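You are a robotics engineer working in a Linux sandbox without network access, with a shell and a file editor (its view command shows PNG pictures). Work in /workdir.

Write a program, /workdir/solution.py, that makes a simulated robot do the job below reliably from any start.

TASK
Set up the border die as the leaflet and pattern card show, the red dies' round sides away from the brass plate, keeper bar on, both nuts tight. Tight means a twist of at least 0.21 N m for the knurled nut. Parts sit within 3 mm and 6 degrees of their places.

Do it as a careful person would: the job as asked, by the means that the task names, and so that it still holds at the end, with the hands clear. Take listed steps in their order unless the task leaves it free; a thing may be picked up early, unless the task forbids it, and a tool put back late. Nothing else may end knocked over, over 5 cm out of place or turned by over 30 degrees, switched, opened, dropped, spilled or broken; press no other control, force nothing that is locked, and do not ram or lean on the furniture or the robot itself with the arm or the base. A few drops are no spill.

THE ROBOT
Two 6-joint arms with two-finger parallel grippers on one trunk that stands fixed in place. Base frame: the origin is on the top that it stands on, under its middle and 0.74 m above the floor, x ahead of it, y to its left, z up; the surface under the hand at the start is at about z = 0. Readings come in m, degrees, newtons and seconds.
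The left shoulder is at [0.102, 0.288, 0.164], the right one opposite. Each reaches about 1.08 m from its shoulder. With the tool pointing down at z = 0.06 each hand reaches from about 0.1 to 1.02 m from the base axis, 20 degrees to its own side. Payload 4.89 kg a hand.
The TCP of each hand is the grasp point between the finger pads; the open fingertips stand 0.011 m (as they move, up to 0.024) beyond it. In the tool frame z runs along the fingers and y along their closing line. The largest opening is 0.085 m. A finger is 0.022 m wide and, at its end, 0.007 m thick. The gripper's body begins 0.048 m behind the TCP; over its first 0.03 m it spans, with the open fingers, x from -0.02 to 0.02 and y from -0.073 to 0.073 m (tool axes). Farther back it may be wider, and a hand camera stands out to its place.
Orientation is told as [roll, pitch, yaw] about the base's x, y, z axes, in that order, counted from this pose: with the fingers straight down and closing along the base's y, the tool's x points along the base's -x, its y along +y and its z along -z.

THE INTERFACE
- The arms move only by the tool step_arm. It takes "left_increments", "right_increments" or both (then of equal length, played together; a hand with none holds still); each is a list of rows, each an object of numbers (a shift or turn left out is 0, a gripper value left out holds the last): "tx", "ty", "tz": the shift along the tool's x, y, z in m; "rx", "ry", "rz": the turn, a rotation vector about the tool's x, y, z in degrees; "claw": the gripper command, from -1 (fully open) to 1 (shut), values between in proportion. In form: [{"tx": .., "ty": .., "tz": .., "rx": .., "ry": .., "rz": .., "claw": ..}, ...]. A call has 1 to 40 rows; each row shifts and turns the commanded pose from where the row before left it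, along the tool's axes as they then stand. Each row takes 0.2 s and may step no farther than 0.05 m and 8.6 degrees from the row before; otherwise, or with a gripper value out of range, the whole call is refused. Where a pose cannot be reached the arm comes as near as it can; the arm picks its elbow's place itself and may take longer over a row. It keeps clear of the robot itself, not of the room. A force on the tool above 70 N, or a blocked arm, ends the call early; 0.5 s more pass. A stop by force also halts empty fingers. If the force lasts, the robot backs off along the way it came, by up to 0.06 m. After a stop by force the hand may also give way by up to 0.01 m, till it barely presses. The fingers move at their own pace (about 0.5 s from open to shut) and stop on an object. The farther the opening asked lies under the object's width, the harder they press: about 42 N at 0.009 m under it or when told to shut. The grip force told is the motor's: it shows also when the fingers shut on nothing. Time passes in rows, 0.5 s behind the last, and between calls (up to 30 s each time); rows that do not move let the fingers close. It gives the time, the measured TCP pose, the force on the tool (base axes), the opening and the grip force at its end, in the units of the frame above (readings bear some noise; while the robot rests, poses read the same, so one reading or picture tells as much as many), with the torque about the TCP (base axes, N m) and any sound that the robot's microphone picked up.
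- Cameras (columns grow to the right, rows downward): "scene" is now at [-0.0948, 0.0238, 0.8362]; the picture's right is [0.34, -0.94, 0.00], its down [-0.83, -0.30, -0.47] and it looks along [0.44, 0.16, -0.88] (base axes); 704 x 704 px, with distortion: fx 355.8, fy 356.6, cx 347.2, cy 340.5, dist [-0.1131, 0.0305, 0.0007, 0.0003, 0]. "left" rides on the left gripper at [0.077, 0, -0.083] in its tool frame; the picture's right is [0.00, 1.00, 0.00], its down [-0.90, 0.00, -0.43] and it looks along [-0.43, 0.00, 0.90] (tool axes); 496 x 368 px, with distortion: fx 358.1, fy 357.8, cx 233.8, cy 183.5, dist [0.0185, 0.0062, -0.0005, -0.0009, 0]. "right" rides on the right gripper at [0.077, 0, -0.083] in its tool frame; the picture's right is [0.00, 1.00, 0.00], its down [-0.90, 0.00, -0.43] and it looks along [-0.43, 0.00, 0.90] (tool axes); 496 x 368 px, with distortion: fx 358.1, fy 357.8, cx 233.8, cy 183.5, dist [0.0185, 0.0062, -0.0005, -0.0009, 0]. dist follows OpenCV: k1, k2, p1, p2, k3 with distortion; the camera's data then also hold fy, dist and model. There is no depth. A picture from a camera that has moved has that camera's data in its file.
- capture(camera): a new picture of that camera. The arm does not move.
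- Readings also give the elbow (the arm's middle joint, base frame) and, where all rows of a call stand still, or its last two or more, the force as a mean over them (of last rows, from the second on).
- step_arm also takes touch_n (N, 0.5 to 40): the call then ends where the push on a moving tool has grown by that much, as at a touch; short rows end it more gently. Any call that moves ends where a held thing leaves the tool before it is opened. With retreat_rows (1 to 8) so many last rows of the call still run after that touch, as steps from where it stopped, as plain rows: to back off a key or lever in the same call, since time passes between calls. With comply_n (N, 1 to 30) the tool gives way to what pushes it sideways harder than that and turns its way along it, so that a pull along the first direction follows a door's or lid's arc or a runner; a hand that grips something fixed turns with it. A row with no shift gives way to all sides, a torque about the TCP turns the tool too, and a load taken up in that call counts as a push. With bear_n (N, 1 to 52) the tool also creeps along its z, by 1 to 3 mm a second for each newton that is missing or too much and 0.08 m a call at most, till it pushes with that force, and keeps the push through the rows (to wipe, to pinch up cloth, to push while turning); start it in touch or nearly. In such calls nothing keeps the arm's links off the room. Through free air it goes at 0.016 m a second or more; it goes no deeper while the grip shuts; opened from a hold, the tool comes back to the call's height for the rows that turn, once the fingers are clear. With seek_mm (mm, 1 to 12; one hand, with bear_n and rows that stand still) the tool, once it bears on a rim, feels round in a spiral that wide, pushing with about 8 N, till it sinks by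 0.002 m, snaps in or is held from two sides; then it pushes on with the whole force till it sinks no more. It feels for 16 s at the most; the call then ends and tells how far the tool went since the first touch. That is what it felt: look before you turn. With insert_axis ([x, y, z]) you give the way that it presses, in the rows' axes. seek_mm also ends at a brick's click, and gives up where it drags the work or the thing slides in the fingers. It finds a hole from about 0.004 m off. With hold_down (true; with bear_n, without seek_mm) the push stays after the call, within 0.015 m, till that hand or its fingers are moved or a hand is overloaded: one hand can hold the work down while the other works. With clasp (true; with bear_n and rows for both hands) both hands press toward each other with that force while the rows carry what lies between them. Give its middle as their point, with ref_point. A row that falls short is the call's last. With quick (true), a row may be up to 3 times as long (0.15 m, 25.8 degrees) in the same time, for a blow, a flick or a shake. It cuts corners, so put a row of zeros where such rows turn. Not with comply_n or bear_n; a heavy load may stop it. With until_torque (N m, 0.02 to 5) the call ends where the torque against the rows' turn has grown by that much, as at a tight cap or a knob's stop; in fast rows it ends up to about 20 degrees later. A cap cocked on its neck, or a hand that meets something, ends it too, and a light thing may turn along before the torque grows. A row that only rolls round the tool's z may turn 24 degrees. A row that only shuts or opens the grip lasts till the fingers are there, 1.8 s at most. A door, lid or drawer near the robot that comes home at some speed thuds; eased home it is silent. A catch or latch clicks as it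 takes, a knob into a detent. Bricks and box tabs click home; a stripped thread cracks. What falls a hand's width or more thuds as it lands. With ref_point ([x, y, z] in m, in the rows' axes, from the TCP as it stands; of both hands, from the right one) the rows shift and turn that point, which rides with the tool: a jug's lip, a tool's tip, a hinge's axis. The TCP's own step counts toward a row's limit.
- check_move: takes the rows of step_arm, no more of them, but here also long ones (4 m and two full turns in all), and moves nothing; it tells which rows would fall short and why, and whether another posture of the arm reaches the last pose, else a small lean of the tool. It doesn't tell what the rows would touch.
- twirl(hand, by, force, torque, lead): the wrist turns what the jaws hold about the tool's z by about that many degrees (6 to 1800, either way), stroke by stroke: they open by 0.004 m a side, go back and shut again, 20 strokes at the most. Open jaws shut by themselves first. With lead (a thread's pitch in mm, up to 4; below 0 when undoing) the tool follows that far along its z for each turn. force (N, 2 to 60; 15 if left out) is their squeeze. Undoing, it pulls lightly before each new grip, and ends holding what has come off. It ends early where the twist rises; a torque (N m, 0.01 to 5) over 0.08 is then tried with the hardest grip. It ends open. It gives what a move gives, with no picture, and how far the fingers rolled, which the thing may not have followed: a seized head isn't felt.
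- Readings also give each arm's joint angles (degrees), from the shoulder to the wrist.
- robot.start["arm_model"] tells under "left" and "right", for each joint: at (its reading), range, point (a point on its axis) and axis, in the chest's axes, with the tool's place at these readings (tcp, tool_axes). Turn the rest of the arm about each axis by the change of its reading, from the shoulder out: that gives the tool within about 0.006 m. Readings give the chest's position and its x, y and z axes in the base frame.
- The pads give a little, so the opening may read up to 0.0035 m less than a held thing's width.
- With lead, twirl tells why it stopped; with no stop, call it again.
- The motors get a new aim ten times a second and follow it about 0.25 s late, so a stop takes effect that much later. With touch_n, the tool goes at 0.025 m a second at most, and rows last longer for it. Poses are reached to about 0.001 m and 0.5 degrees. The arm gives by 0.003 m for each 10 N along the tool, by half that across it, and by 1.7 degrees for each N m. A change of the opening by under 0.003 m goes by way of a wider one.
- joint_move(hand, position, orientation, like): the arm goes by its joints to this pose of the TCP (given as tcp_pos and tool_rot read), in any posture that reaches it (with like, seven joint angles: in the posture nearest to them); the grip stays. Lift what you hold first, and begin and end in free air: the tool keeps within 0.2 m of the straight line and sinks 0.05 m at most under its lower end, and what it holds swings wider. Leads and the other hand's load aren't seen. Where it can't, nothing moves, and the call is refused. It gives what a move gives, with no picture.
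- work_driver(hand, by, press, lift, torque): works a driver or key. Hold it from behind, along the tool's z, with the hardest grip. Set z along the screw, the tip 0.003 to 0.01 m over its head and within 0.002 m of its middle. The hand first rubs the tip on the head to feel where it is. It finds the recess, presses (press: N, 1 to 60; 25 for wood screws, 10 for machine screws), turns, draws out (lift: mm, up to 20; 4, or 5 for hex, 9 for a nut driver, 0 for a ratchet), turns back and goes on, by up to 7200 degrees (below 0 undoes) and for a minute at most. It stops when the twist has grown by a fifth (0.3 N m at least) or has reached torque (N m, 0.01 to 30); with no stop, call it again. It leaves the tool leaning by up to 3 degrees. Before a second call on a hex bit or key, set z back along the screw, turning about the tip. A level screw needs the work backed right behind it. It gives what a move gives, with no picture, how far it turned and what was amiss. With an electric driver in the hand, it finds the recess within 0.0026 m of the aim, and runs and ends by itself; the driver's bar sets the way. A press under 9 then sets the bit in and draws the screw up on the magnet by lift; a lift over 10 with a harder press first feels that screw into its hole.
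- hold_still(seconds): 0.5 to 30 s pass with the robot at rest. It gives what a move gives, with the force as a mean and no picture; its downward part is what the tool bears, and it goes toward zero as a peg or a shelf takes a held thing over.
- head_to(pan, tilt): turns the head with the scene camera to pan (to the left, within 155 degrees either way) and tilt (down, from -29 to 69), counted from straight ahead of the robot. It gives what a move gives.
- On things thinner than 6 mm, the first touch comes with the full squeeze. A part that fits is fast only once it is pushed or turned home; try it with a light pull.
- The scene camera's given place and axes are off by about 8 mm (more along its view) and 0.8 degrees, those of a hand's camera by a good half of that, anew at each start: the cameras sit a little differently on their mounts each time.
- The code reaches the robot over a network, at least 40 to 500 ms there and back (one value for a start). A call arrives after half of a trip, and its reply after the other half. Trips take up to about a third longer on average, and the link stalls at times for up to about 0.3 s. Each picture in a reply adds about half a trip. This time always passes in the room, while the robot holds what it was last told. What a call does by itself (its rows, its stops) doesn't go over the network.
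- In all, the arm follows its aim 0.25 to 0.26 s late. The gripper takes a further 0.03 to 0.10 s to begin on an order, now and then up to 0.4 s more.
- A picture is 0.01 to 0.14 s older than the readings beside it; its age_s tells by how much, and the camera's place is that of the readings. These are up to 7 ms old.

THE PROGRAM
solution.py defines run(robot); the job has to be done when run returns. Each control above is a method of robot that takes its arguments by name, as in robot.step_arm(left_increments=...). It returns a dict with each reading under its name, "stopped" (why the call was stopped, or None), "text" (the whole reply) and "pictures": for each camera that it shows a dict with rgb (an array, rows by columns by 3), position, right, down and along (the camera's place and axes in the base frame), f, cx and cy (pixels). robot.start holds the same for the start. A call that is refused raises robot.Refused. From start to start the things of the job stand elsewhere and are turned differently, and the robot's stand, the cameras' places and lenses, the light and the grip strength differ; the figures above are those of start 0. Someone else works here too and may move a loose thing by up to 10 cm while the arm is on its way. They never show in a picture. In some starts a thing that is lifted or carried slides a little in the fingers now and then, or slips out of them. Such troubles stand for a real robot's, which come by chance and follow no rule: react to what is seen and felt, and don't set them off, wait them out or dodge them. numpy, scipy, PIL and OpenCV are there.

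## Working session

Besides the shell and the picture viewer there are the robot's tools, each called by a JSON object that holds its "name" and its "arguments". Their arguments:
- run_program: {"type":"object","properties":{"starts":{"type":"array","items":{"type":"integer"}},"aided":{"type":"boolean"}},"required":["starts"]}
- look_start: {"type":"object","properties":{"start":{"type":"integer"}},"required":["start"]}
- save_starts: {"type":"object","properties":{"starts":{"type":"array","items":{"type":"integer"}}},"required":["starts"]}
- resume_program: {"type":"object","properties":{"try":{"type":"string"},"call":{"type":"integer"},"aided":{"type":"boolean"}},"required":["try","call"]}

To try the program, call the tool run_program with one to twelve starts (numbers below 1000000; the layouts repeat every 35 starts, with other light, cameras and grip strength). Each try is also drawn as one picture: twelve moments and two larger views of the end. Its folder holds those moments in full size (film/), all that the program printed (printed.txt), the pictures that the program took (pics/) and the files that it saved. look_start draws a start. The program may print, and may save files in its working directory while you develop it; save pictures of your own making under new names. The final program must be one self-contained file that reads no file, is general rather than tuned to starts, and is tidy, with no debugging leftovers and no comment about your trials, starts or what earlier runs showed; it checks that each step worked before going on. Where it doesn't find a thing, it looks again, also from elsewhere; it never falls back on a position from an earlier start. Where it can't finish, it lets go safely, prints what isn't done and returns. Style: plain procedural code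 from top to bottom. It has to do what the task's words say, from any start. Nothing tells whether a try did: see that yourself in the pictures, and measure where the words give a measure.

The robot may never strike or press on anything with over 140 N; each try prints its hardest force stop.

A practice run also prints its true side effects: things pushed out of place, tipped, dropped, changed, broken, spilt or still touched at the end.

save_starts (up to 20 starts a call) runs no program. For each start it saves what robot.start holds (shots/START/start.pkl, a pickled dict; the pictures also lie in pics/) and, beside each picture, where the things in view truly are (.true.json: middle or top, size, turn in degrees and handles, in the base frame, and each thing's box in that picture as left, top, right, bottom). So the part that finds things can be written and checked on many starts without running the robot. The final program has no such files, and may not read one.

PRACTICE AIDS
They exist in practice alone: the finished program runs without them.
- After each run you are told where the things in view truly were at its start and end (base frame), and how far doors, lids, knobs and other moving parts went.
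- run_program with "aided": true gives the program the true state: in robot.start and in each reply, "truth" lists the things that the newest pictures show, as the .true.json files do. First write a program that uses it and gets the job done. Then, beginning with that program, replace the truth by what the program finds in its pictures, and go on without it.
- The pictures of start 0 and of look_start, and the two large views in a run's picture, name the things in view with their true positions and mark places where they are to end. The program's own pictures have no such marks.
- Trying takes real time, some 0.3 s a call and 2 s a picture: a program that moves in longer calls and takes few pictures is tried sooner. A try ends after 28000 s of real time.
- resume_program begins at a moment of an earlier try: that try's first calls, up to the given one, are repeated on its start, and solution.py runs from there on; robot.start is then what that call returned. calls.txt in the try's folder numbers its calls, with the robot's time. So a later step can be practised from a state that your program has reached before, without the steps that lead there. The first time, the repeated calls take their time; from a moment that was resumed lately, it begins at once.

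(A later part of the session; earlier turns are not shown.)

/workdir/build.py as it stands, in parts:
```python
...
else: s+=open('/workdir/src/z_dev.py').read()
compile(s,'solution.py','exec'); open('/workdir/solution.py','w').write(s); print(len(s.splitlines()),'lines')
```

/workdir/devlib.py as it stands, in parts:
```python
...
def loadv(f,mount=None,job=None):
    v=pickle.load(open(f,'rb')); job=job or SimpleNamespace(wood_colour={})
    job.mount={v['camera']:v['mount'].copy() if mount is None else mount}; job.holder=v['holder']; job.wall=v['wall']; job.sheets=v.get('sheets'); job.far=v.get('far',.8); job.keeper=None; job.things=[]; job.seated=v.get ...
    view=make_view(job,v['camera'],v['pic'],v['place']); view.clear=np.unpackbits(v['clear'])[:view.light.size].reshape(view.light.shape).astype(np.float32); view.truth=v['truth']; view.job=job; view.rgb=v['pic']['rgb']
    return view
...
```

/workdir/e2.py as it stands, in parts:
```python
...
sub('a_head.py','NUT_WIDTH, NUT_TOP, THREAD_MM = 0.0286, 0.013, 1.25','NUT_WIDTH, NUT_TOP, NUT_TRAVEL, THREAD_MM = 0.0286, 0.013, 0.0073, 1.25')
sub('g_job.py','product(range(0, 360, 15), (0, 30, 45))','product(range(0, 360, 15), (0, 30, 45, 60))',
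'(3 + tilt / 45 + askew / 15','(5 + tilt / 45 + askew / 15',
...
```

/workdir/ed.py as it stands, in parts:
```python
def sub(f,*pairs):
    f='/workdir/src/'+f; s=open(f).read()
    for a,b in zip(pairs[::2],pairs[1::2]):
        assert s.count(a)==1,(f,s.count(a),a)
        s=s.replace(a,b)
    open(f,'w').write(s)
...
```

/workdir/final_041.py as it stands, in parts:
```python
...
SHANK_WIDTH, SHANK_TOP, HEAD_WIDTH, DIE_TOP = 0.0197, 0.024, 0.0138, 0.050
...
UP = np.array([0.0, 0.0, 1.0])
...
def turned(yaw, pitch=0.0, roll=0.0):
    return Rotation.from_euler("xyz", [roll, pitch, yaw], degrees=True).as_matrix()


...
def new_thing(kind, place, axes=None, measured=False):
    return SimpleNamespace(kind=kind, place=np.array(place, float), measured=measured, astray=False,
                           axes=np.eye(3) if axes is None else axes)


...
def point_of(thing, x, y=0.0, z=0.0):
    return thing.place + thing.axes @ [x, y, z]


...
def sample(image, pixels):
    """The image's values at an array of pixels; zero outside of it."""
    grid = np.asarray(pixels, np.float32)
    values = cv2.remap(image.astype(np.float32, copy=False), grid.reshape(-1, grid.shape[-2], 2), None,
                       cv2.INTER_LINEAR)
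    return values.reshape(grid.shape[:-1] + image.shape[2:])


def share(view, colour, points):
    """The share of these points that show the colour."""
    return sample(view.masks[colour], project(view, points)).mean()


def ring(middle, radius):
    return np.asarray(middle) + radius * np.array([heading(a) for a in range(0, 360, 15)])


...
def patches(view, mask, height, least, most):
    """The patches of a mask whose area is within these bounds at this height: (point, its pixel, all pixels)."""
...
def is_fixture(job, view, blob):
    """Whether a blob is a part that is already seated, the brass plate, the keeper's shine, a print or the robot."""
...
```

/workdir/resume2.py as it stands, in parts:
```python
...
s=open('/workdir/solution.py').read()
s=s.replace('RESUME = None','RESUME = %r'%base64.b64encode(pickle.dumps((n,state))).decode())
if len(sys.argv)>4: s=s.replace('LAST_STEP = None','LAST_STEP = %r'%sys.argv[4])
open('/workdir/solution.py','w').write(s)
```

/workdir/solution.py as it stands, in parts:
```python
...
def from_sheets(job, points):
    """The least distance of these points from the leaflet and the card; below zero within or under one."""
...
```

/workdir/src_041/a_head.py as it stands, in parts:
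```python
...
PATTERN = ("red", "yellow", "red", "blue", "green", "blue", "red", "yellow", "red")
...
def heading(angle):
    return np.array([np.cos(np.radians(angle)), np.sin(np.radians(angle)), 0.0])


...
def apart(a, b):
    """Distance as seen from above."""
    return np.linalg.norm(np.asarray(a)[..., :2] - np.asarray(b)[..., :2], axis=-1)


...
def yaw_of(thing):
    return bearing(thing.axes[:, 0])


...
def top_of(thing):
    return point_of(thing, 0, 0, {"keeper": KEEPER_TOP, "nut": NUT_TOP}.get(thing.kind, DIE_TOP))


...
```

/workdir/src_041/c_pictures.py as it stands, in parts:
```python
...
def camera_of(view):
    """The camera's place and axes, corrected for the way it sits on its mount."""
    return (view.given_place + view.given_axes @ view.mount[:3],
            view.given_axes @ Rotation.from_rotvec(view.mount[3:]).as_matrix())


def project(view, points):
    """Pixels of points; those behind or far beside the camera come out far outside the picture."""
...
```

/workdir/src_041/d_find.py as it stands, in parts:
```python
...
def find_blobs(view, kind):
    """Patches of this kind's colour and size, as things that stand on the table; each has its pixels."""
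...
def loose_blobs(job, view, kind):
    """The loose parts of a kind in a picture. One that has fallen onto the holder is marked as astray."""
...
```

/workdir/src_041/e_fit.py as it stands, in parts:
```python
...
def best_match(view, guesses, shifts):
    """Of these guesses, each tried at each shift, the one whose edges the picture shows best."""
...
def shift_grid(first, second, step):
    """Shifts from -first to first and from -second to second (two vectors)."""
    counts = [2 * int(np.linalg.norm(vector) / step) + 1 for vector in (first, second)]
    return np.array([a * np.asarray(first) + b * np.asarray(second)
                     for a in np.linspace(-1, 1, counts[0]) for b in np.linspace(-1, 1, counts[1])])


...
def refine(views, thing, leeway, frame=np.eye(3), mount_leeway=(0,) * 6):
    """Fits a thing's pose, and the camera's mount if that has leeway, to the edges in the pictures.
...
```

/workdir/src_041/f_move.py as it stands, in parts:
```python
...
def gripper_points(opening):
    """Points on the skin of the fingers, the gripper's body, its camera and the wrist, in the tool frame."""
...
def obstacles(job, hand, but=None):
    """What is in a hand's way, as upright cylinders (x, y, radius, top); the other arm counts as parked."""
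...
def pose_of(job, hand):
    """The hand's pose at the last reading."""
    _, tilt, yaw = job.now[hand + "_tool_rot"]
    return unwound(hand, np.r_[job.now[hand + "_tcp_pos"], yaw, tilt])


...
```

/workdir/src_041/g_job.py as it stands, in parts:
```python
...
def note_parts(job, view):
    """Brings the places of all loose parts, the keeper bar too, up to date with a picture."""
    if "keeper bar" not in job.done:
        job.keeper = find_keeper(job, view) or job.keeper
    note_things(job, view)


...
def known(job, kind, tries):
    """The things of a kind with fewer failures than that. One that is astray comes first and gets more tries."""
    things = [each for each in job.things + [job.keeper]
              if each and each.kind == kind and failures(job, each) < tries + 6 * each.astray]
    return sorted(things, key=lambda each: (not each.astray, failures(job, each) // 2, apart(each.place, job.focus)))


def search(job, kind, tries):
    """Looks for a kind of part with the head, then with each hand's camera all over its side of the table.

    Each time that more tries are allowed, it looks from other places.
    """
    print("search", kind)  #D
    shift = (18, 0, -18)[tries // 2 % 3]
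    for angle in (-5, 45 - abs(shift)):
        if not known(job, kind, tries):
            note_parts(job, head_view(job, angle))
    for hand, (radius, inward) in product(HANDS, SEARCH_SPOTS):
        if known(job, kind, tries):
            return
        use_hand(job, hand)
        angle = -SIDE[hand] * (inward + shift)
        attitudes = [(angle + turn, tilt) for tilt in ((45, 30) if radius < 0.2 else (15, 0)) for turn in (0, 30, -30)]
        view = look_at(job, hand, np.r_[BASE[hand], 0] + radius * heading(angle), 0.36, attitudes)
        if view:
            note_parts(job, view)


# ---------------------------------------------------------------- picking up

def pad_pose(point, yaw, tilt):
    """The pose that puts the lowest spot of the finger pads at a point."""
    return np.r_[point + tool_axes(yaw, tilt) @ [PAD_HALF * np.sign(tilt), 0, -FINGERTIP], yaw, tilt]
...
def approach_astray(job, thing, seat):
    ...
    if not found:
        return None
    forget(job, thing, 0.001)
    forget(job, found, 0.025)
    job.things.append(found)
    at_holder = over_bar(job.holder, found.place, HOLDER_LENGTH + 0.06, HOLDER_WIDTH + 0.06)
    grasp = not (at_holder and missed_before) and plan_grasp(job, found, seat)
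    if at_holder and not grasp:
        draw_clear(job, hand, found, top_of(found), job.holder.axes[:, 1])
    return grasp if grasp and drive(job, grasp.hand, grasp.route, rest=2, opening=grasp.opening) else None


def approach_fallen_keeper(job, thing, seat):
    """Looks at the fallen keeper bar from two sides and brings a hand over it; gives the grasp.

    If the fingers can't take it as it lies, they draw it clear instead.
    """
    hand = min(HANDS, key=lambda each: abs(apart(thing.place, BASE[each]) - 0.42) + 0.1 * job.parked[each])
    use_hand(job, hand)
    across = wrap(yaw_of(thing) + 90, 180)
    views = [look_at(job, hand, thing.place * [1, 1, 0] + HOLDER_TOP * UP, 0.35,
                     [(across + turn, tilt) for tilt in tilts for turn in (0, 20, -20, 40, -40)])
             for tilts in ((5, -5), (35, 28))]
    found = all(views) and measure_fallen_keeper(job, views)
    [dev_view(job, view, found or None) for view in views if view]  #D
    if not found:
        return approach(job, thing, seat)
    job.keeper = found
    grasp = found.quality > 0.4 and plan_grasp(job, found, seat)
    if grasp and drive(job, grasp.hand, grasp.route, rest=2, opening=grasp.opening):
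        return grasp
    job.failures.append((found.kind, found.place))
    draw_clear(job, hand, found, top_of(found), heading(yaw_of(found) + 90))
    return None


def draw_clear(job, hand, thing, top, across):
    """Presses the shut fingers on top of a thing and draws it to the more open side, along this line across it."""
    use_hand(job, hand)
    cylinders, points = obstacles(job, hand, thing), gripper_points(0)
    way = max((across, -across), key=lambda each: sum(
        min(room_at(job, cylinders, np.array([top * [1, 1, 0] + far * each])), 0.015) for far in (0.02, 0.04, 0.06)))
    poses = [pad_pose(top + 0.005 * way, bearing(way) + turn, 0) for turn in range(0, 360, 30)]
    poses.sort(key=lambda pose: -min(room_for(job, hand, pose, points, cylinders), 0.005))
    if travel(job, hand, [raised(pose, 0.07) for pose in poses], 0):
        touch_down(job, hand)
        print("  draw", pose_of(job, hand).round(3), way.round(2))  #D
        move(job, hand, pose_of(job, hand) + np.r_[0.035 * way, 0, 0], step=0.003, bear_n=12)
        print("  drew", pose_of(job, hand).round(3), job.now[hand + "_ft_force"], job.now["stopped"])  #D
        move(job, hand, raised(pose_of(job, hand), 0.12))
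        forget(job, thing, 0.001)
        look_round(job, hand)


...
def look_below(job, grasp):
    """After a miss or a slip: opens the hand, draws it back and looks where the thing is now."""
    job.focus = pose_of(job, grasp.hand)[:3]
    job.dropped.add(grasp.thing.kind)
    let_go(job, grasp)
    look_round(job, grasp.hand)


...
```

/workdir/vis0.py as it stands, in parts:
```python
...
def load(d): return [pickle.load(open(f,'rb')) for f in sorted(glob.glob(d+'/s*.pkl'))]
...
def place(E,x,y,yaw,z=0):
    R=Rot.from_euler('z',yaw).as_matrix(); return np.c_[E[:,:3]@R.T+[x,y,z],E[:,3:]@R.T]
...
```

```bash
cd /workdir && ls runs/042_start82/d*.jpg | tr '\n' ' ' | sed 's#runs/042_start82/##g'; python - <<'E'
import pickle,glob
import sys
sys.path.insert(0,'/workdir')
for f in sorted(glob.glob('/workdir/runs/042_start82/v*.pkl')):
    v=pickle.load(open(f,'rb'))
    print(f[-7:-4],v['camera'],[(t['centre'],t['yaw'],t['tilt']) for t in v['truth'] if t['name'][:3]=='red' and abs(t['centre'][1]+0.06)<0.03 and t['centre'][0]<0.32])
E
cat mm.py | head -20; cat devlib.py
```

```text
d018.jpg d058.jpg d061.jpg d064.jpg d094.jpg d097.jpg d114.jpg d127.jpg d130.jpg d147.jpg 003 right [([0.315, -0.062, 0.037], 138.0, 94)]
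006 right [([0.315, -0.062, 0.037], 138.0, 94)]
018 right [([0.315, -0.062, 0.037], 138.0, 94)]
021 right [([0.315, -0.062, 0.037], 138.0, 94)]
024 right [([0.315, -0.062, 0.037], 138.0, 94)]
048 right [([0.315, -0.062, 0.037], 138.0, 94)]
051 right [([0.315, -0.062, 0.037], 138.0, 94)]
058 right [([0.287, -0.053, 0.026], 139.0, 173)]
061 right [([0.287, -0.053, 0.026], 139.0, 173)]
064 right [([0.287, -0.053, 0.026], 139.0, 173)]
089 left [([0.287, -0.053, 0.026], 139.0, 173)]
094 right [([0.287, -0.053, 0.026], 139.0, 173)]
097 right [([0.287, -0.053, 0.026], 139.0, 173)]
114 right [([0.287, -0.053, 0.026], 139.0, 173)]
124 right [([0.287, -0.053, 0.026], 139.0, 173)]
127 right [([0.287, -0.053, 0.026], 139.0, 173)]
130 right [([0.287, -0.053, 0.026], 139.0, 173)]
147 right [([0.287, -0.053, 0.026], 139.0, 173)]
156 right [([0.287, -0.053, 0.026], 139.0, 173)]
171 left [([0.287, -0.053, 0.026], 139.0, 173)]
174 left [([0.287, -0.053, 0.026], 139.0, 173)]
177 left [([0.287, -0.053, 0.026], 139.0, 173)]
180 left [([0.287, -0.053, 0.026], 139.0, 173)]
183 left [([0.287, -0.053, 0.026], 139.0, 173)]
186 left [([0.287, -0.053, 0.026], 139.0, 173)]
189 left [([0.287, -0.053, 0.026], 139.0, 173)]
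192 left [([0.287, -0.053, 0.026], 139.0, 173)]
195 left [([0.287, -0.053, 0.026], 139.0, 173)]
198 left [([0.287, -0.053, 0.026], 139.0, 173)]
201 left [([0.287, -0.053, 0.026], 139.0, 173)]
206 right [([0.287, -0.053, 0.026], 139.0, 173)]
209 right [([0.287, -0.053, 0.026], 139.0, 173)]
212 right [([0.287, -0.053, 0.026], 139.0, 173)]
215 right [([0.287, -0.053, 0.026], 139.0, 173)]
218 right [([0.287, -0.053, 0.026], 139.0, 173)]
221 right [([0.287, -0.053, 0.026], 139.0, 173)]
224 right [([0.287, -0.053, 0.026], 139.0, 173)]
227 right [([0.287, -0.053, 0.026], 139.0, 173)]
230 right [([0.287, -0.053, 0.026], 139.0, 173)]
233 right [([0.287, -0.053, 0.026], 139.0, 173)]
236 right [([0.287, -0.053, 0.026], 139.0, 173)]
251 left [([0.287, -0.053, 0.026], 139.0, 173)]
254 left [([0.287, -0.053, 0.026], 139.0, 173)]
257 left [([0.287, -0.053, 0.026], 139.0, 173)]
260 left [([0.287, -0.053, 0.026], 139.0, 173)]
263 left [([0.287, -0.053, 0.026], 139.0, 173)]
266 left [([0.287, -0.053, 0.026], 139.0, 173)]
269 left [([0.287, -0.053, 0.026], 139.0, 173)]
272 left [([0.287, -0.053, 0.026], 139.0, 173)]
275 left [([0.287, -0.053, 0.026], 139.0, 173)]
278 left [([0.287, -0.053, 0.026], 139.0, 173)]
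281 left [([0.287, -0.053, 0.026], 139.0, 173)]
286 right [([0.287, -0.053, 0.026], 139.0, 173)]
289 right [([0.287, -0.053, 0.026], 139.0, 173)]
292 right [([0.287, -0.053, 0.026], 139.0, 173)]
295 right [([0.287, -0.053, 0.026], 139.0, 173)]
298 right [([0.287, -0.053, 0.026], 139.0, 173)]
301 right [([0.287, -0.053, 0.026], 139.0, 173)]
304 right [([0.287, -0.053, 0.026], 139.0, 173)]
307 right [([0.287, -0.053, 0.026], 139.0, 173)]
310 right [([0.287, -0.053, 0.026], 139.0, 173)]
313 right [([0.287, -0.053, 0.026], 139.0, 173)]
328 left [([0.287, -0.053, 0.026], 139.0, 173)]
331 left [([0.287, -0.053, 0.026], 139.0, 173)]
334 left [([0.287, -0.053, 0.026], 139.0, 173)]
337 left [([0.287, -0.053, 0.026], 139.0, 173)]
340 left [([0.287, -0.053, 0.026], 139.0, 173)]
343 left [([0.287, -0.053, 0.026], 139.0, 173)]
346 left [([0.287, -0.053, 0.026], 139.0, 173)]
349 left [([0.287, -0.053, 0.026], 139.0, 173)]
352 left [([0.287, -0.053, 0.026], 139.0, 173)]
355 left [([0.287, -0.053, 0.026], 139.0, 173)]
358 left [([0.287, -0.053, 0.026], 139.0, 173)]
363 right [([0.287, -0.053, 0.026], 139.0, 173)]
366 right [([0.287, -0.053, 0.026], 139.0, 173)]
369 right [([0.287, -0.053, 0.026], 139.0, 173)]
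372 right [([0.287, -0.053, 0.026], 139.0, 173)]
375 right [([0.287, -0.053, 0.026], 139.0, 173)]
378 right [([0.287, -0.053, 0.026], 139.0, 173)]
381 right [([0.287, -0.053, 0.026], 139.0, 173)]
384 right [([0.287, -0.053, 0.026], 139.0, 173)]
387 right [([0.287, -0.053, 0.026], 139.0, 173)]
390 right [([0.287, -0.053, 0.026], 139.0, 173)]
393 right [([0.287, -0.053, 0.026], 139.0, 173)]
408 left [([0.287, -0.053, 0.026], 139.0, 173)]
411 left [([0.287, -0.053, 0.026], 139.0, 173)]
414 left [([0.287, -0.053, 0.026], 139.0, 173)]
417 left [([0.287, -0.053, 0.026], 139.0, 173)]
420 left [([0.287, -0.053, 0.026], 139.0, 173)]
423 left [([0.287, -0.053, 0.026], 139.0, 173)]
426 left [([0.287, -0.053, 0.026], 139.0, 173)]
429 left [([0.287, -0.053, 0.026], 139.0, 173)]
432 left [([0.287, -0.053, 0.026], 139.0, 173)]
435 left [([0.287, -0.053, 0.026], 139.0, 173)]
438 left [([0.287, -0.053, 0.026], 139.0, 173)]
443 right [([0.287, -0.053, 0.026], 139.0, 173)]
446 right [([0.287, -0.053, 0.026], 139.0, 173)]
449 right [([0.287, -0.053, 0.026], 139.0, 173)]
452 right [([0.287, -0.053, 0.026], 139.0, 173)]
455 right [([0.287, -0.053, 0.026], 139.0, 173)]
458 right [([0.287, -0.053, 0.026], 139.0, 173)]
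461 right [([0.287, -0.053, 0.026], 139.0, 173)]
464 right [([0.287, -0.053, 0.026], 139.0, 173)]
467 right [([0.287, -0.053, 0.026], 139.0, 173)]
470 right [([0.287, -0.053, 0.026], 139.0, 173)]
473 right [([0.287, -0.053, 0.026], 139.0, 173)]
import sys,cv2,numpy as np
# usage: mm.py out scale cols files...
out,sc,cols=sys.argv[1],float(sys.argv[2]),int(sys.argv[3])
ims=[]
for f in sys.argv[4:]:
    im=cv2.resize(cv2.imread(f),None,fx=sc,fy=sc,interpolation=cv2.INTER_CUBIC if sc>1 else cv2.INTER_AREA)
    cv2.putText(im,f.split('/')[-1],(3,14),0,.5,(0,255,255),1); ims.append(im)
H=max(i.shape[0] for i in ims);W=max(i.shape[1] for i in ims)
ims=[cv2.copyMakeBorder(i,0,H-i.shape[0],0,W-i.shape[1],0) for i in ims]
while len(ims)%cols: ims.append(np.zeros_like(ims[0]))
cv2.imwrite(out,np.vstack([np.hstack(ims[i:i+cols]) for i in range(0,len(ims),cols)]))
import pickle,glob
import solution as S
from solution import *
def loadv(f,mount=None,job=None):
    v=pickle.load(open(f,'rb')); job=job or SimpleNamespace(wood_colour={})
    job.mount={v['camera']:v['mount'].copy() if mount is None else mount}; job.holder=v['holder']; job.wall=v['wall']; job.sheets=v.get('sheets'); job.far=v.get('far',.8); job.keeper=None; job.things=[]; job.seated=v.get('seated',[]); job.dropped=v.get('dropped',set()); job.now=v['now']
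    view=make_view(job,v['camera'],v['pic'],v['place']); view.clear=np.unpackbits(v['clear'])[:view.light.size].reshape(view.light.shape).astype(np.float32); view.truth=v['truth']; view.job=job; view.rgb=v['pic']['rgb']
    return view
KIND={'red':'red','blu':'blue','gre':'green','yel':'yellow','whi':'white','knu':'nut','kee':'keeper'}
```

```bash
cd /workdir && cat > v/hd.py <<'E'
import sys; sys.path.insert(0,'/workdir')
from devlib import *
tiles=[]
for n in (58,89,124,147,156,177,180,183,189,192,212,215,218,221,236,260):
    view=loadv('/workdir/runs/042_start82/v%03d.pkl'%n)
    P=np.array([0.287,-0.053,0.02]); u=project(view,P[None])[0].astype(int)
    if not (0<=u[0]<view.rgb.shape[1] and 0<=u[1]<view.rgb.shape[0]): continue
    bl=[b for b in find_blobs(view,'red') if apart(b.place,P)<0.06]
    lb=[b for b in loose_blobs(view.job,view,'red') if apart(b.place,P)<0.06]
    wb=[b for b in loose_blobs(view.job,view,'white') if apart(b.place,P)<0.06]
    print(n,camera_of(view)[0].round(2),[b.place[:2].round(3).tolist() for b in bl],len(lb),'white',[b.place[:2].round(3).tolist() for b in wb])
    im=cv2.copyMakeBorder(view.rgb[:,:,::-1].astype(np.uint8),40,40,40,40,0)[u[1]:u[1]+80,u[0]:u[0]+80]
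    m=cv2.copyMakeBorder(view.masks['red'].astype(np.uint8)*255,40,40,40,40,0)[u[1]:u[1]+80,u[0]:u[0]+80]
    t=np.vstack([cv2.resize(im,None,fx=2,fy=2,interpolation=cv2.INTER_CUBIC),cv2.cvtColor(cv2.resize(m,None,fx=2,fy=2),cv2.COLOR_GRAY2BGR)]); cv2.putText(t,str(n),(2,12),0,.45,(0,255,255),1); tiles.append(t)
while len(tiles)%7: tiles.append(tiles[0]*0)
cv2.imwrite('/workdir/v/hd.png',np.vstack([np.hstack(tiles[i:i+7]) for i in range(0,len(tiles),7)]))
E
python v/hd.py; cat src/e_fit.py | sed -n 95,207p
```

```text
58 [ 0.21 -0.04  0.25] [] 0 white [[0.289, -0.054]]
89 [0.28 0.1  0.27] [] 0 white []
124 [ 0.32 -0.13  0.23] [[0.325, -0.049]] 1 white []
180 [0.11 0.13 0.36] [] 0 white []
183 [0.26 0.21 0.36] [] 0 white []
215 [ 0.11 -0.13  0.35] [] 0 white []
218 [ 0.27 -0.21  0.35] [[0.327, -0.047]] 0 white [[0.285, -0.047]]
236 [ 0.38 -0.05  0.35] [[0.321, -0.055]] 0 white []
260 [0.2  0.16 0.36] [] 0 white []


def best_pitch(view, bar, pitches):
    """The bar, shifted along by up to so many pockets to where it matches best."""
    return best_match(view, [bar], PITCH * np.arange(-pitches, pitches + 1)[:, None] * bar.axes[:, 0])


def measure_bar(view, bar, table, pitches=4):
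    """The pose of a bar that lies at this height, near this one or up to so many pockets along from it."""
    guesses = [new_thing(bar.kind, np.r_[bar.place[:2], table], turned(yaw_of(bar) + turn))
               for turn in np.arange(-4, 4.1, 1)]
    step = (camera_of(view)[0][2] - table) / view.lens[0] * 2
    bar = best_match(view, guesses, shift_grid(0.015 * bar.axes[:, 0], 0.024 * bar.axes[:, 1], step))
    return refine([view], best_pitch(view, refine([view], bar, ON_TABLE), pitches), ON_TABLE)


def turn_to_arc(view, die):
    """Turns a red die by quarters, so that its round side is where the white arc on its top bulges."""
    arc = np.array([heading(angle) for angle in range(10, 171, 10)])
    shifts = shift_grid([0.001, 0, 0], [0, 0.001, 0], 0.00033)[:, None] + DIE_TOP * UP
    options, contrasts = [die.axes @ turned(quarter) for quarter in (0, 90, 180, 270)], []
    for axes in options:
        on, within, opposite = (sample(view.light, project(view, die.place + (radius * arc + shifts) @ axes.T))
                                for radius in (0.0055, 0.003, -0.005))
        contrasts.append((np.percentile(on - within, 25, axis=1) + (on - opposite).mean(axis=1)).max())
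    print("   arc", np.round(contrasts, 2))  #D
    return new_thing("red", die.place, options[np.argmax(contrasts)])


def head_overlap(view, die):
    """How well a die's head, at this pose, agrees with the patch of its colour (1 at best)."""
    corners = [point_of(die, x, y, z) for x, y in box_outline(HEAD_WIDTH, HEAD_WIDTH) for z in (SHANK_TOP, DIE_TOP)]
    head = cv2.fillConvexPoly(np.zeros(view.light.shape, np.uint8),
                              cv2.convexHull(project(view, corners).round().astype(np.int32)), 1) > 0
    _, labels = cv2.connectedComponents(view.masks[die.kind].astype(np.uint8))
    patch = np.isin(labels, labels[head]) & (labels > 0)
    return (head & patch).sum() / max((head | patch).sum(), 1)


def measure_small(view, blob, table):
    """The pose of the nut, or of the standing or lying die, that shows as this blob."""
    shifts = shift_grid([0.004, 0, 0], [0, 0.004, 0], 0.00066)
    foot = np.r_[blob.place[:2], table]
    if blob.kind == "nut":
        return refine([view], best_match(view, [new_thing("nut", foot)], 2 * shifts), (0.01, 0.01, 0.0003, 0, 0, 0))
    head = point_at_height(view, project(view, blob.place + HEAD_MIDDLE * UP)[0], table + SHANK_WIDTH / 2)
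    standing = [new_thing(blob.kind, foot, turned(yaw)) for yaw in range(0, 360 if blob.kind == "red" else 90, 6)]
    lying = [new_thing(blob.kind, head - HEAD_MIDDLE * heading(yaw), turned(yaw, 90)) for yaw in range(0, 360, 6)]
    standing, lying = (refine([view], best_match(view, guesses, shifts), ON_TABLE) for guesses in (standing, lying))
    print("   stand/lie", [(round(d.score, 1), round(d.quality, 2), round(head_overlap(view, d), 2)) for d in (standing, lying)])  #D
    if lying.score * head_overlap(view, lying) > 1.2 * standing.score * head_overlap(view, standing):
        return lying
    return refine([view], turn_to_arc(view, standing), ON_TABLE) if blob.kind == "red" else standing


def measure(job, view, thing):
    """The thing as this picture shows it, also if it has been moved meanwhile; None if it doesn't show."""
    table = job.holder.place[2]
    if thing.kind == "keeper":
        fits = [measure_bar(view, rough, table) for rough in (thing, find_keeper(job, view)) if rough]
        found = max(fits, key=lambda fit: fit.support * (apart(fit.place, job.holder.place) > 0.02))
    else:
        blobs = [blob for blob in loose_blobs(job, view, thing.kind) if not blob.astray]
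        blob = min(blobs, key=lambda each: apart(each.place, thing.place), default=None)
        found = measure_small(view, thing, table) if blob is None or apart(blob.place, thing.place) > 0.02 else None
        if blob and (found is None or found.quality < 0.5):
            found = measure_small(view, blob, table)
        elif found.quality < 0.5:
            return None
    print("   measured", found.kind, found.place.round(4), round(yaw_of(found), 1), "up", found.axes[2, 2].round(2), "q", round(found.quality, 2))  #D
    return found if found.quality > (0.4 if thing.kind == "keeper" else 0.3) else None


def measure_astray(views, blobs):
    """A part in any posture, from its blobs in two views from above. It counts as standing under its top,
    its x runs along its blob, and its stretch tells how much longer than wide that is."""
    heights = np.arange(0.008, 0.1, 0.0005)
    points = [np.array([point_at_height(view, blob.pixel, z) for z in heights]) for view, blob in zip(views, blobs)]
    gaps = apart(*points)
    top = np.mean(points, axis=0)[np.argmin(gaps)]
    outline = np.array([point_at_height(views[0], pixel, top[2])[:2] for pixel in blobs[0].pixels[::3]])
    spreads, directions = np.linalg.eigh(np.cov(outline.T))
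    tall = NUT_TOP if blobs[0].kind == "nut" else DIE_TOP
    thing = new_thing(blobs[0].kind, top - tall * UP, turned(bearing(directions[:, 1])), True)
    thing.astray, thing.stretch = True, np.sqrt(spreads[1] / spreads[0])
    print("   astray", top.round(4), round(yaw_of(thing)), round(thing.stretch, 2), "gap", gaps.min().round(4))  #D
    return thing if gaps.min() < 0.004 else None


def measure_fallen_keeper(job, views):
    """The keeper bar in any posture, from two views across it. It is sought where their planes of sight meet."""
    strips, eyes = [find_keeper(job, view) for view in views], [camera_of(view)[0] for view in views]
    if not all(strips):
        return None
    rays = [[point_of(strip, side * KEEPER_LENGTH / 2, 0, KEEPER_TOP) - eye for side in (-1, 1)]
            for strip, eye in zip(strips, eyes)]
    normal = np.cross(*rays[1])
    start, end = (eyes[0] + ray * ((eyes[1] - eyes[0]) @ normal) / (ray @ normal) for ray in rays[0])
    yaw, pitch = bearing(end - start), np.degrees(np.arctan2((start - end)[2], apart(start, end)))
    sight = sum(rays[0]) / np.linalg.norm(sum(rays[0]))
    shifts, fits = shift_grid(0.015 * turned(yaw, pitch)[:, 0], 0.008 * heading(yaw + 90), 0.0015), []
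    for depth, roll in product((-0.008, 0, 0.008), range(-90, 91, 15)):
        postures = [turned(yaw + turn, pitch + lean, roll) for turn, lean in product((-1, 0, 1), (-3, 0, 3))]
        guesses = [new_thing("keeper", (start + end) / 2 + depth * sight - axes[:, 2] * KEEPER_TOP / 2, axes)
                   for axes in postures]
        fits.append(best_match(views[0], guesses, shifts))
    fits = [best_pitch(views[0], refine(views[:1], fit, ANY_POSTURE), 4)
            for fit in sorted(fits, key=lambda fit: -fit.score)[:8]]
    found = max((refine(views, fit, ANY_POSTURE) for fit in fits), key=lambda fit: fit.support)
    print("   fallen", ((start + end) / 2).round(3), round(yaw, 1), round(pitch, 1), "->", point_of(found, 0, 0, .005).round(4), Rotation.from_matrix(found.axes).as_euler("xyz", degrees=True).round(1), "q", round(found.quality, 2))  #D
    return found if found.quality > 0.22 else None
```

View /workdir/v/hd.png

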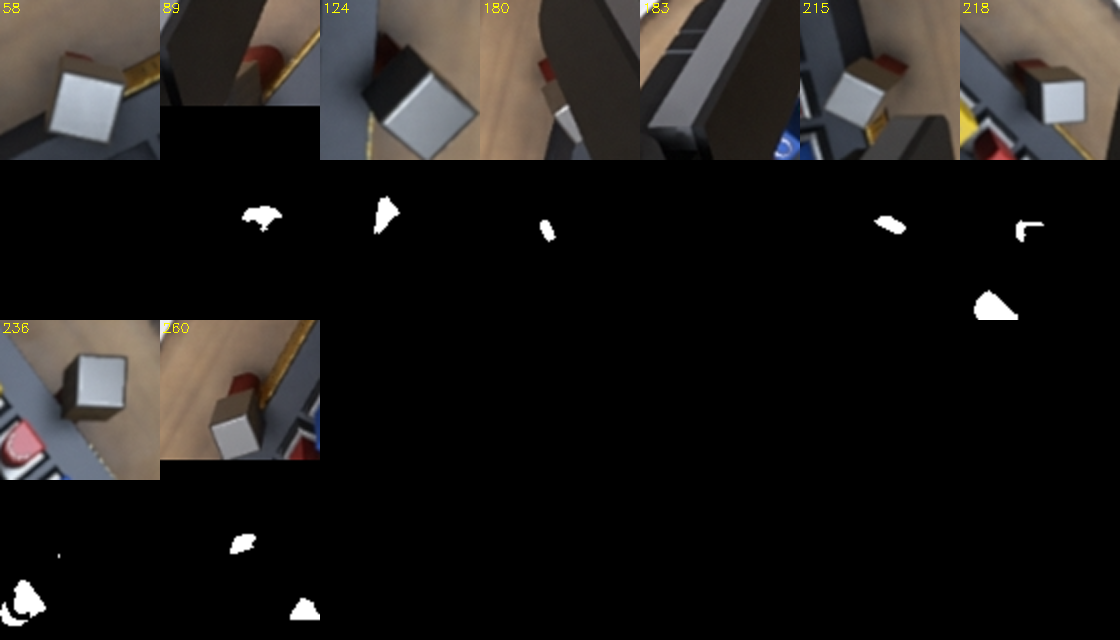

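```bash
cd /workdir && sed -n 1,94p src/e_fit.py; cat src/b_models.py
```

```text
# ---------------------------------------------------------------- measuring things by their edges

def visible_edges(view, thing):
    """The points of a thing's edges that the camera sees, and the edges' normals in the picture."""
    model = MODELS[thing.kind]
    sight = (camera_of(view)[0] - thing.place) @ thing.axes - model[:, :3]
    one, other = ((sight * model[:, i:i + 3]).sum(axis=1) > 0 for i in (6, 9))
    seen = np.where(model[:, 12] > 0, one ^ other, one | other)
    if thing.kind in PATTERN:
        head = np.array([[-0.0065, -0.0065, SHANK_TOP], [0.0065, 0.0065, DIE_TOP]])
        crossings = (head[:, None] - model[:, :3]) / (sight + 1e-9)
        enters, leaves = crossings.min(axis=0).max(axis=1), crossings.max(axis=0).min(axis=1)
        seen &= ~((0 < enters) & (enters < leaves))
    points = thing.place + model[seen, :3] @ thing.axes.T
    along = project(view, points + 1e-3 * model[seen, 3:6] @ thing.axes.T) - project(view, points)
    length = np.linalg.norm(along, axis=1)
    keep = length > 0.25 * np.median(length)
    return points[keep], along[keep, ::-1] * [-1, 1] / length[keep, None]


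def best_match(view, guesses, shifts):
    """Of these guesses, each tried at each shift, the one whose edges the picture shows best."""
    across, down = (cv2.Sobel(view.image, cv2.CV_32F, *order, scale=1 / 8) for order in ((1, 0), (0, 1)))
    contrast = np.dstack([(across * across).sum(axis=2), 2 * (across * down).sum(axis=2),
                          (down * down).sum(axis=2), view.clear])
    best = None
    for guess in guesses:
        points, normals = visible_edges(view, guess)
        values = sample(contrast, project(view, points + np.asarray(shifts)[:, None]))
        mix = np.c_[normals[:, 0] ** 2, normals[:, 0] * normals[:, 1], normals[:, 1] ** 2]
        aligned, total = (values[..., :3] * mix).sum(axis=2), values[..., 0] + values[..., 2] + 1e-6
        strength = np.sqrt(abs(aligned))
        scores = (((aligned / total) ** 4 * strength / (strength + 8) - 0.25) * values[..., 3]).sum(axis=1)
        if best is None or scores.max() > best.score:
            best = new_thing(guess.kind, guess.place + shifts[np.argmax(scores)], guess.axes)
            best.score = scores.max()
    return best


def shift_grid(first, second, step):
    """Shifts from -first to first and from -second to second (two vectors)."""
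    counts = [2 * int(np.linalg.norm(vector) / step) + 1 for vector in (first, second)]
    return np.array([a * np.asarray(first) + b * np.asarray(second)
                     for a in np.linspace(-1, 1, counts[0]) for b in np.linspace(-1, 1, counts[1])])


def edge_offsets(view, points, normals, reach):
    """How many pixels along its normal each point lies from an edge, whether it has one, and whether it is in view."""
    pixels, steps = project(view, points), np.arange(-reach - 1, reach + 1.01, 0.5)
    across = pixels[:, None] + normals[:, None] * steps[:, None]
    profile = sum(sample(view.image, across + side * normals[:, None, ::-1] * [-1, 1]) for side in (-1, 0, 1)) / 3
    slope, steps = np.linalg.norm(profile[:, 2:] - profile[:, :-2], axis=2), steps[1:-1]
    peak = np.argmax((slope * np.exp(-0.5 * (steps / reach) ** 2))[:, 1:-1], axis=1) + 1
    before, top, after = (slope[np.arange(len(peak)), peak + i] for i in (-1, 0, 1))
    offsets = steps[peak] + 0.5 * np.clip(0.5 * (before - after) / (before - 2 * top + after - 1e-9), -1, 1)
    in_view = sample(view.clear, pixels) > 0.99
    return offsets, in_view & (top >= before) & (top >= after) & (top > 4), in_view


def refine(views, thing, leeway, frame=np.eye(3), mount_leeway=(0,) * 6):
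    """Fits a thing's pose, and the camera's mount if that has leeway, to the edges in the pictures.

    A leeway tells how far a pose may be off: three shifts and three turns (radians) in the frame's axes.
    The thing's support is the number of edge points that show where they should, its quality their share.
    """
    scale, change = np.r_[leeway, mount_leeway], np.zeros(12)
    for reach in (3, 3, 2, 2, 1.5, 1.5):
        slopes, offsets, in_view = [], [], 0
        for view in views:
            points, normals = visible_edges(view, thing)
            offset, found, seen = edge_offsets(view, points, normals, reach)
            pull = np.stack([((project(view, points + 1e-4 * axis) - project(view, points)) * normals).sum(axis=1)
                             for axis in np.eye(3)], axis=1) / 1e-4
            eye, axes = camera_of(view)
            slopes.append(np.hstack([pull @ frame, np.cross(points - thing.place, pull) @ frame,
                                     -pull @ axes, -np.cross(points - eye, pull) @ axes])[found] * scale)
            offsets.append(offset[found])
            in_view += seen.sum()
        slopes, offsets, step = np.vstack(slopes), np.concatenate(offsets), np.zeros(12)
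        for width in (reach / 2, reach / 3, 0.5, 0.4):
            weights = 1 / (1 + ((offsets - slopes @ step) / width) ** 2)
            step = np.linalg.solve((slopes.T * weights) @ slopes + np.eye(12), (slopes.T * weights) @ offsets - change)
        change += step
        thing.support = (abs(offsets - slopes @ step) < 1).sum()
        thing.quality = thing.support / max(in_view, 40)
        step = step * scale
        thing.place = thing.place + frame @ step[:3]
        thing.axes = Rotation.from_rotvec(frame @ step[3:6]).as_matrix() @ thing.axes
        views[0].mount[:] += step[6:]
    thing.measured = True
    return thing


ON_TABLE, ANY_POSTURE = (0.01, 0.01, 0.0003, 0, 0, 0.2), (0.01, 0.01, 0.01, 0.1, 0.1, 0.1)
# ---------------------------------------------------------------- edge models of the parts
# A model has a row for each point on an edge: the point, the edge's direction, the normals of
# the two faces that meet there, and whether the edge shows only as an outline.

def box_outline(length, width, x=0.0):
    return np.array([[-1, -1], [1, -1], [1, 1], [-1, 1]]) * [length / 2, width / 2] + [x, 0]


def round_outline(width, x=0.0, corners=24):
    return np.array([heading(360 * i / corners)[:2] * width / 2 + [x, 0] for i in range(corners)])


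def edge_rows(start, end, normal, other_normal, spacing, outline_only=False):
    length = np.linalg.norm(end - start)
    count = max(1, int(length / spacing))
    return [np.r_[start + (end - start) * (i + 1) / (count + 1), (end - start) / length, normal,
                  other_normal, outline_only] for i in range(count)]


def sides_of(outline):
    """The start, end and outward normal of each side of an anticlockwise outline."""
    corners = np.c_[outline, np.zeros(len(outline))]
    ends = np.roll(corners, -1, axis=0)
    normals = np.cross(ends - corners, UP)
    return list(zip(corners, ends, normals / np.linalg.norm(normals, axis=1)[:, None]))


def prism_edges(outline, bottom, top, spacing, with_foot=True):
    rows, sides = [], sides_of(outline)
    for i, (start, end, normal) in enumerate(sides):
        before = sides[i - 1][2]
        rows += edge_rows(start + top * UP, end + top * UP, normal, UP, spacing)
        if with_foot:
            rows += edge_rows(start + bottom * UP, end + bottom * UP, normal, -UP, spacing)
        rows += edge_rows(start + bottom * UP, start + top * UP, normal, before, spacing,
                          normal @ before > 0.5)
    return rows


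def hole_edges(outline, top, spacing):
    return [row for start, end, normal in sides_of(outline)
            for row in edge_rows(start + top * UP, end + top * UP, UP, -normal, spacing)]


def build_models():
    half = HEAD_WIDTH / 2
    dee = np.array([[-half, -half], [half, -half]] + [heading(a)[:2] * half for a in range(0, 181, 18)])
    shank = prism_edges(box_outline(SHANK_WIDTH, SHANK_WIDTH), 0, SHANK_TOP, 0.003)
    square_die = shank + prism_edges(box_outline(HEAD_WIDTH, HEAD_WIDTH), SHANK_TOP, DIE_TOP, 0.003)
    holder = prism_edges(box_outline(HOLDER_LENGTH, HOLDER_WIDTH), 0, HOLDER_TOP, 0.005, False)
    keeper = prism_edges(box_outline(KEEPER_LENGTH, KEEPER_WIDTH), 0, KEEPER_TOP, 0.005, False)
    for x in PITCH * np.arange(-4, 5):
        holder += hole_edges(box_outline(0.0232, 0.0232, x), HOLDER_TOP, 0.005)
        keeper += hole_edges(box_outline(0.0182, 0.0182, x), KEEPER_TOP, 0.004)
    for x in (-STUD_X, STUD_X):
        holder += prism_edges(round_outline(0.025, x), HOLDER_TOP, BOSS_TOP, 0.007, False)
        holder += prism_edges(round_outline(0.0078, x, 12), BOSS_TOP, STUD_TOP, 0.004, False)
        keeper += hole_edges(round_outline(0.0114, x, 12), KEEPER_TOP, 0.004)
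    nut = prism_edges(round_outline(NUT_WIDTH, 0, 32), 0, NUT_TOP, 0.004)
    nut += hole_edges(round_outline(0.0085, 0, 16), NUT_TOP, 0.004)
    models = dict.fromkeys(("blue", "green", "yellow", "white"), square_die)
    models.update(red=shank + prism_edges(dee, SHANK_TOP, DIE_TOP, 0.003), nut=nut, keeper=keeper, holder=holder)
    return {kind: np.array(rows) for kind, rows in models.items()}


MODELS = build_models()
```

```bash
cd /workdir && python - <<'E'
from ed import sub
sub('b_models.py', '''    models = dict.fromkeys(("blue", "green", "yellow", "white"), square_die)
''', '''    models = dict.fromkeys(("blue", "green", "yellow", "white"), square_die) | {"shank": shank}
''')
sub('e_fit.py', '''def measure_fallen_keeper(job, views):''', '''def find_upended(job, view, kind):
    """A die that stands on its head, so that just a sliver of its colour shows under its shank; or None."""
    shifts = shift_grid([0.012, 0, 0], [0, 0.012, 0], 0.001)
    for point, pixel, _ in patches(view, view.masks[kind].astype(np.uint8), 0.008, 15e-6, 300e-6):
        die = new_thing(kind, point * [1, 1, 0])
        die.pixel = pixel
        if is_fixture(job, view, die):
            continue
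        guesses = [new_thing("shank", die.place + (DIE_TOP - SHANK_TOP) * UP, turned(yaw)) for yaw in range(0, 90, 6)]
        shank = refine([view], best_match(view, guesses, shifts), (0.01, 0.01, 0.0003, 0.1, 0.1, 0.2))
        top = ring(point_of(shank, 0, 0, SHANK_TOP), 0.007)
        print("   upended?", point.round(3), point_of(shank, 0, 0, SHANK_TOP).round(3), round(shank.quality, 2), shank.support, round(shank.score, 1), round(share(view, kind, top), 2), round(share(view, "wood", top), 2), round(np.ptp(sample(view.light, project(view, top))), 2))  #D
        if shank.quality > 0.6 and share(view, kind, top) + share(view, "wood", top) < 0.2:
            return new_thing(kind, top.mean(axis=0) - DIE_TOP * UP)
    return None


def measure_fallen_keeper(job, views):''')
E
python build.py; cat > v/up.py <<'E'
import sys,io,contextlib; sys.path.insert(0,'/workdir')
from devlib import *
rows=[]
for f in sorted(glob.glob('/workdir/runs/%s/v*.pkl'%sys.argv[1]))[::int(sys.argv[3]) if len(sys.argv)>3 else 1]:
    view=loadv(f)
    if view.camera=='scene' or view.job.sheets is None or len(view.job.sheets)<2: continue
    for kind in sys.argv[2].split(','):
        o=io.StringIO()
        with contextlib.redirect_stdout(o): r=find_upended(view.job,view,kind)
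        for l in o.getvalue().splitlines():
            q=float(l.split(']')[2].split()[0])
            if q>0.5 or '0.28' in l[:32] or '0.29' in l[:32]: print(f[-22:-4],kind,l[12:],'HIT' if r and l==o.getvalue().splitlines()[-1] else '')
E
python v/up.py 042_start82 red | cut -c1-130 | head -70; cp final_041.py solution_keep.py
```

```text
1834 lines
s/042_start82/v064 red [0.269 0.293 0.008] [0.258 0.283 0.05 ] 0.55 22 8.0 0.0 0.0 0.39 
s/042_start82/v089 red [ 0.287 -0.049  0.008] [ 0.287 -0.044  0.05 ] 0.35 14 5.0 0.0 0.0 1.25 
s/042_start82/v114 red [ 0.291 -0.058  0.008] [ 0.284 -0.053  0.05 ] 0.72 43 16.9 0.0 0.0 0.2 HIT
s/042_start82/v124 red [ 0.291 -0.058  0.008] [ 0.283 -0.053  0.05 ] 0.83 50 17.7 0.0 0.0 0.19 HIT
s/042_start82/v180 red [ 0.284 -0.054  0.008] [ 0.286 -0.054  0.05 ] 0.4 16 8.9 0.0 0.0 1.3 
s/042_start82/v215 red [ 0.287 -0.058  0.008] [ 0.285 -0.053  0.05 ] 0.59 26 13.3 0.0 0.0 0.07 
s/042_start82/v218 red [ 0.289 -0.059  0.008] [ 0.285 -0.053  0.05 ] 0.58 35 17.5 0.0 0.0 0.07 
s/042_start82/v260 red [ 0.285 -0.051  0.008] [ 0.285 -0.054  0.05 ] 0.77 40 14.3 0.0 0.0 0.06 HIT
s/042_start82/v295 red [ 0.286 -0.059  0.008] [ 0.284 -0.053  0.05 ] 0.6 36 16.4 0.0 0.0 0.09 
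s/042_start82/v298 red [ 0.288 -0.057  0.008] [ 0.284 -0.052  0.05 ] 0.57 23 9.8 0.0 0.0 0.42 
s/042_start82/v340 red [ 0.286 -0.051  0.008] [ 0.285 -0.054  0.05 ] 0.73 38 14.4 0.0 0.0 0.06 HIT
s/042_start82/v375 red [ 0.286 -0.059  0.008] [ 0.285 -0.054  0.05 ] 0.61 28 20.7 0.0 0.0 0.12 HIT
s/042_start82/v378 red [ 0.289 -0.056  0.008] [ 0.285 -0.052  0.05 ] 0.85 35 12.6 0.0 0.0 0.44 HIT
s/042_start82/v417 red [ 0.283 -0.054  0.008] [ 0.282 -0.049  0.05 ] 0.4 16 9.3 0.0 0.0 1.52 
s/042_start82/v452 red [ 0.287 -0.058  0.008] [ 0.285 -0.053  0.05 ] 0.6 24 11.2 0.0 0.0 0.11 
s/042_start82/v455 red [ 0.29  -0.059  0.008] [ 0.285 -0.052  0.05 ] 0.63 38 16.8 0.0 0.0 0.08 HIT
```

```bash
cd /workdir && python - <<'E'
from ed import sub
sub('e_fit.py', "if shank.quality > 0.6 and share(view, kind, top) + share(view, \"wood\", top) < 0.2:", "if shank.score > 12 and shank.quality > 0.55 and share(view, kind, top) + share(view, \"wood\", top) < 0.2:")
sub('g_job.py', '''        if view:
            note_parts(job, view)


# ---------------------------------------------------------------- picking up''', '''        if view:
            note_parts(job, view)
        upended = view and kind in PATTERN and kind in job.dropped and find_upended(job, view, kind)
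        if upended and not known(job, kind, tries):
            draw_clear(job, hand, upended, job.holder.axes[:, 1])


# ---------------------------------------------------------------- picking up''',
'''    Each time that more tries are allowed, it looks from other places.
''','''    Each time that more tries are allowed, it looks from other places. A die that stands on its head is tipped over.
''',
'draw_clear(job, hand, found, top_of(found), job.holder.axes[:, 1])','draw_clear(job, hand, found, job.holder.axes[:, 1])',
'draw_clear(job, hand, found, top_of(found), heading(yaw_of(found) + 90))','draw_clear(job, hand, found, heading(yaw_of(found) + 90))',
'def draw_clear(job, hand, thing, top, across):','def draw_clear(job, hand, thing, across):',
'''    cylinders, points = obstacles(job, hand, thing), gripper_points(0)
''','''    cylinders, points, top = obstacles(job, hand, thing), gripper_points(0), top_of(thing)
''',
'''    job.focus = pose_of(job, grasp.hand)[:3]
    job.dropped.add''','''    print(f"The {grasp.thing.kind} part is not in the fingers; looking where it lies.")
    job.focus = pose_of(job, grasp.hand)[:3]
    job.dropped.add''')
E
python build.py; (python v/up.py 037_start74 yellow,red,blue 2; python v/up.py 035_start6* red,yellow,blue,green 3) | grep HIT | cut -c1-130 | head -20; grep -n "look_below" src/g_job.py; sed -n 50,93p src/z_dev.py | cut -c1-180
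```

```text
1838 lines
s/037_start74/v249 blue [ 0.326 -0.003  0.008] [0.326 0.008 0.05 ] 0.65 39 18.7 0.08 0.0 2.17 HIT
s/037_start74/v787 yellow [ 0.615 -0.476  0.008] [ 0.605 -0.466  0.05 ] 0.7 28 20.5 0.11 0.06 0.22 HIT
s/035_start68/v312 blue [ 0.325 -0.196  0.008] [ 0.325 -0.208  0.05 ] 0.57 34 15.7 0.0 0.0 2.3 HIT
561:        return look_below(job, grasp)
571:def look_below(job, grasp):
719:            look_below(job, grasp)
def dev_hold(job, thing, axes):
    c = [t for t in DEV.truth or [] if t["name"][:3] == {"nut": "knu"}.get(thing.kind, thing.kind[:3])]
    if c:
        t = min(c, key=lambda t: np.linalg.norm(t["centre"] - thing.place))
        mid = point_of(thing, 0, 0, {"nut": .0065, "keeper": .005}.get(thing.kind, .025))
        print("   true slide", (((t["centre"] - mid) @ axes) * 1000).round(1), "tilt", t["tilt"])


def _wrap(robot):
    w = SimpleNamespace(start=robot.start, Refused=robot.Refused)
    def make(name):
        def call(**kw):
            r = getattr(robot, name)(**kw); DEV.n += 1
            if name == "capture":
                DEV.pic = r["pictures"][kw["camera"]]; DEV.truth = r.get("truth")
            elif name == "check_move":
                if "fall short" in r["text"]: DEV.log.write("%d check %s\n" % (DEV.n, r["text"][:130].replace("\n", " ")))
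            else:
                h = kw.get("hand") or ("left" if "left_increments" in kw else "right")
                DEV.log.write("%d %s %s t=%s %s %s F%s M%s w=%s g=%s %s %s | %s\n" % (DEV.n, name, h, r["time"], r[h + "_tcp_pos"], r[h + "_tool_rot"], r[h + "_ft_force"], r[h + "_
                              {k: (len(v) if isinstance(v, list) else v) for k, v in kw.items()}, r["stopped"], r["text"].split("head pan")[1][22:].strip()))
                if r["stopped"] and "touch_n" not in kw and "seek_mm" not in kw: print("  !! call", DEV.n, r["stopped"])
            DEV.log.flush()
            return r
        return call
    for name in ("step_arm", "capture", "check_move", "twirl", "head_to", "hold_still", "joint_move"):
        setattr(w, name, make(name))
    return w


_run = run


def run(robot):
    DEV.log = open("log.txt", "w"); t = _time.process_time()
    import sys
    out, sys.stdout = sys.stdout, open("dev.txt", "w", buffering=1)
    try:
        _run(_wrap(robot))
    finally:
        sys.stdout.close(); sys.stdout = out
    print("calls", DEV.n, "cpu", round(_time.process_time() - t), [l[:90] for l in open("dev.txt") if l.startswith("Stopped")])
```

```bash
cd /workdir && python - <<'E'
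from ed import sub
sub('e_fit.py', '''        if shank.score > 12 and shank.quality > 0.55 and share(view, kind, top) + share(view, "wood", top) < 0.2:
''', '''        plain = np.ptp(sample(view.light, project(view, top))) < 0.3 and share(view, "wood", top) < 0.2
        if plain and shank.score > 12 and shank.quality > 0.55 and from_sheets(job, shank.place) > 0.03:
''')
sub('g_job.py','''print(f"The {grasp.thing.kind} part is not in the fingers; looking where it lies.")''','''print(f"A part ({grasp.thing.kind}) was missed or has slipped; looking where it lies.")''')
E
python build.py; (python v/up.py 042_start82 red; python v/up.py 037_start74 yellow,red,blue 2; python v/up.py 035_start6* red,yellow,blue,green 3) | grep HIT | cut -c1-130 | head -20
python - <<'E'
import sys,pickle,base64,os,numpy as np
from types import SimpleNamespace
n,state=pickle.load(open('/workdir/runs/037_start82/j06.pkl','rb'))
state['dropped'].add('red'); state['parked']={'left':True,'right':False}
state['things']=[t for t in state['things'] if t.kind!='red']
h=state['holder']
for i,nm in ((6,'red die for pocket 7'),(0,'red die for pocket 1')):
    state['done'].append(nm); state['seated'].append(SimpleNamespace(kind='red',place=h.place+h.axes@[(i-4)*.027,0,.01],axes=h.axes,measured=False,astray=False))
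s=open('/workdir/solution.py').read()
s=s.replace('RESUME = None','RESUME = %r'%base64.b64encode(pickle.dumps((n,state))).decode())
s=s.replace('LAST_STEP = None','LAST_STEP = "red die for pocket 9"')
open('/workdir/solution.py','w').write(s)
E
grep -n "t=842" runs/042_start82/log.txt | cut -c1-80; grep -n " 84[0-9]\.[0-9] s" runs/042_start82/calls.txt | head; head -2 runs/042_start82/calls.txt; wc -l runs/042_start82/calls.txt
```

```text
1839 lines
s/042_start82/v114 red [ 0.291 -0.058  0.008] [ 0.284 -0.053  0.05 ] 0.72 43 16.9 0.0 0.0 0.2 HIT
s/042_start82/v124 red [ 0.291 -0.058  0.008] [ 0.283 -0.053  0.05 ] 0.83 50 17.7 0.0 0.0 0.19 HIT
s/042_start82/v215 red [ 0.287 -0.058  0.008] [ 0.285 -0.053  0.05 ] 0.59 26 13.3 0.0 0.0 0.07 HIT
s/042_start82/v218 red [ 0.289 -0.059  0.008] [ 0.285 -0.053  0.05 ] 0.58 35 17.5 0.0 0.0 0.07 HIT
s/042_start82/v260 red [ 0.285 -0.051  0.008] [ 0.285 -0.054  0.05 ] 0.77 40 14.3 0.0 0.0 0.06 HIT
s/042_start82/v295 red [ 0.286 -0.059  0.008] [ 0.284 -0.053  0.05 ] 0.6 36 16.4 0.0 0.0 0.09 HIT
s/042_start82/v340 red [ 0.286 -0.051  0.008] [ 0.285 -0.054  0.05 ] 0.73 38 14.4 0.0 0.0 0.06 HIT
s/042_start82/v375 red [ 0.286 -0.059  0.008] [ 0.285 -0.054  0.05 ] 0.61 28 20.7 0.0 0.0 0.12 HIT
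s/042_start82/v455 red [ 0.29  -0.059  0.008] [ 0.285 -0.052  0.05 ] 0.63 38 16.8 0.0 0.0 0.08 HIT
112:155 step_arm right t=842.4 [0.325, 0.1056, 0.1481] [0.0, -0.7, 90.2] F[0.1, 
565:565 840.6 s step_arm
566:566 842.4 s step_arm
567:567 842.6 s capture
568:568 843.1 s check_move
569:569 847.4 s step_arm
570:570 847.7 s check_move
571:571 849.1 s step_arm
572:572 849.4 s capture
1 1.3 s step_arm
2 2.6 s step_arm
886 runs/042_start82/calls.txt
```

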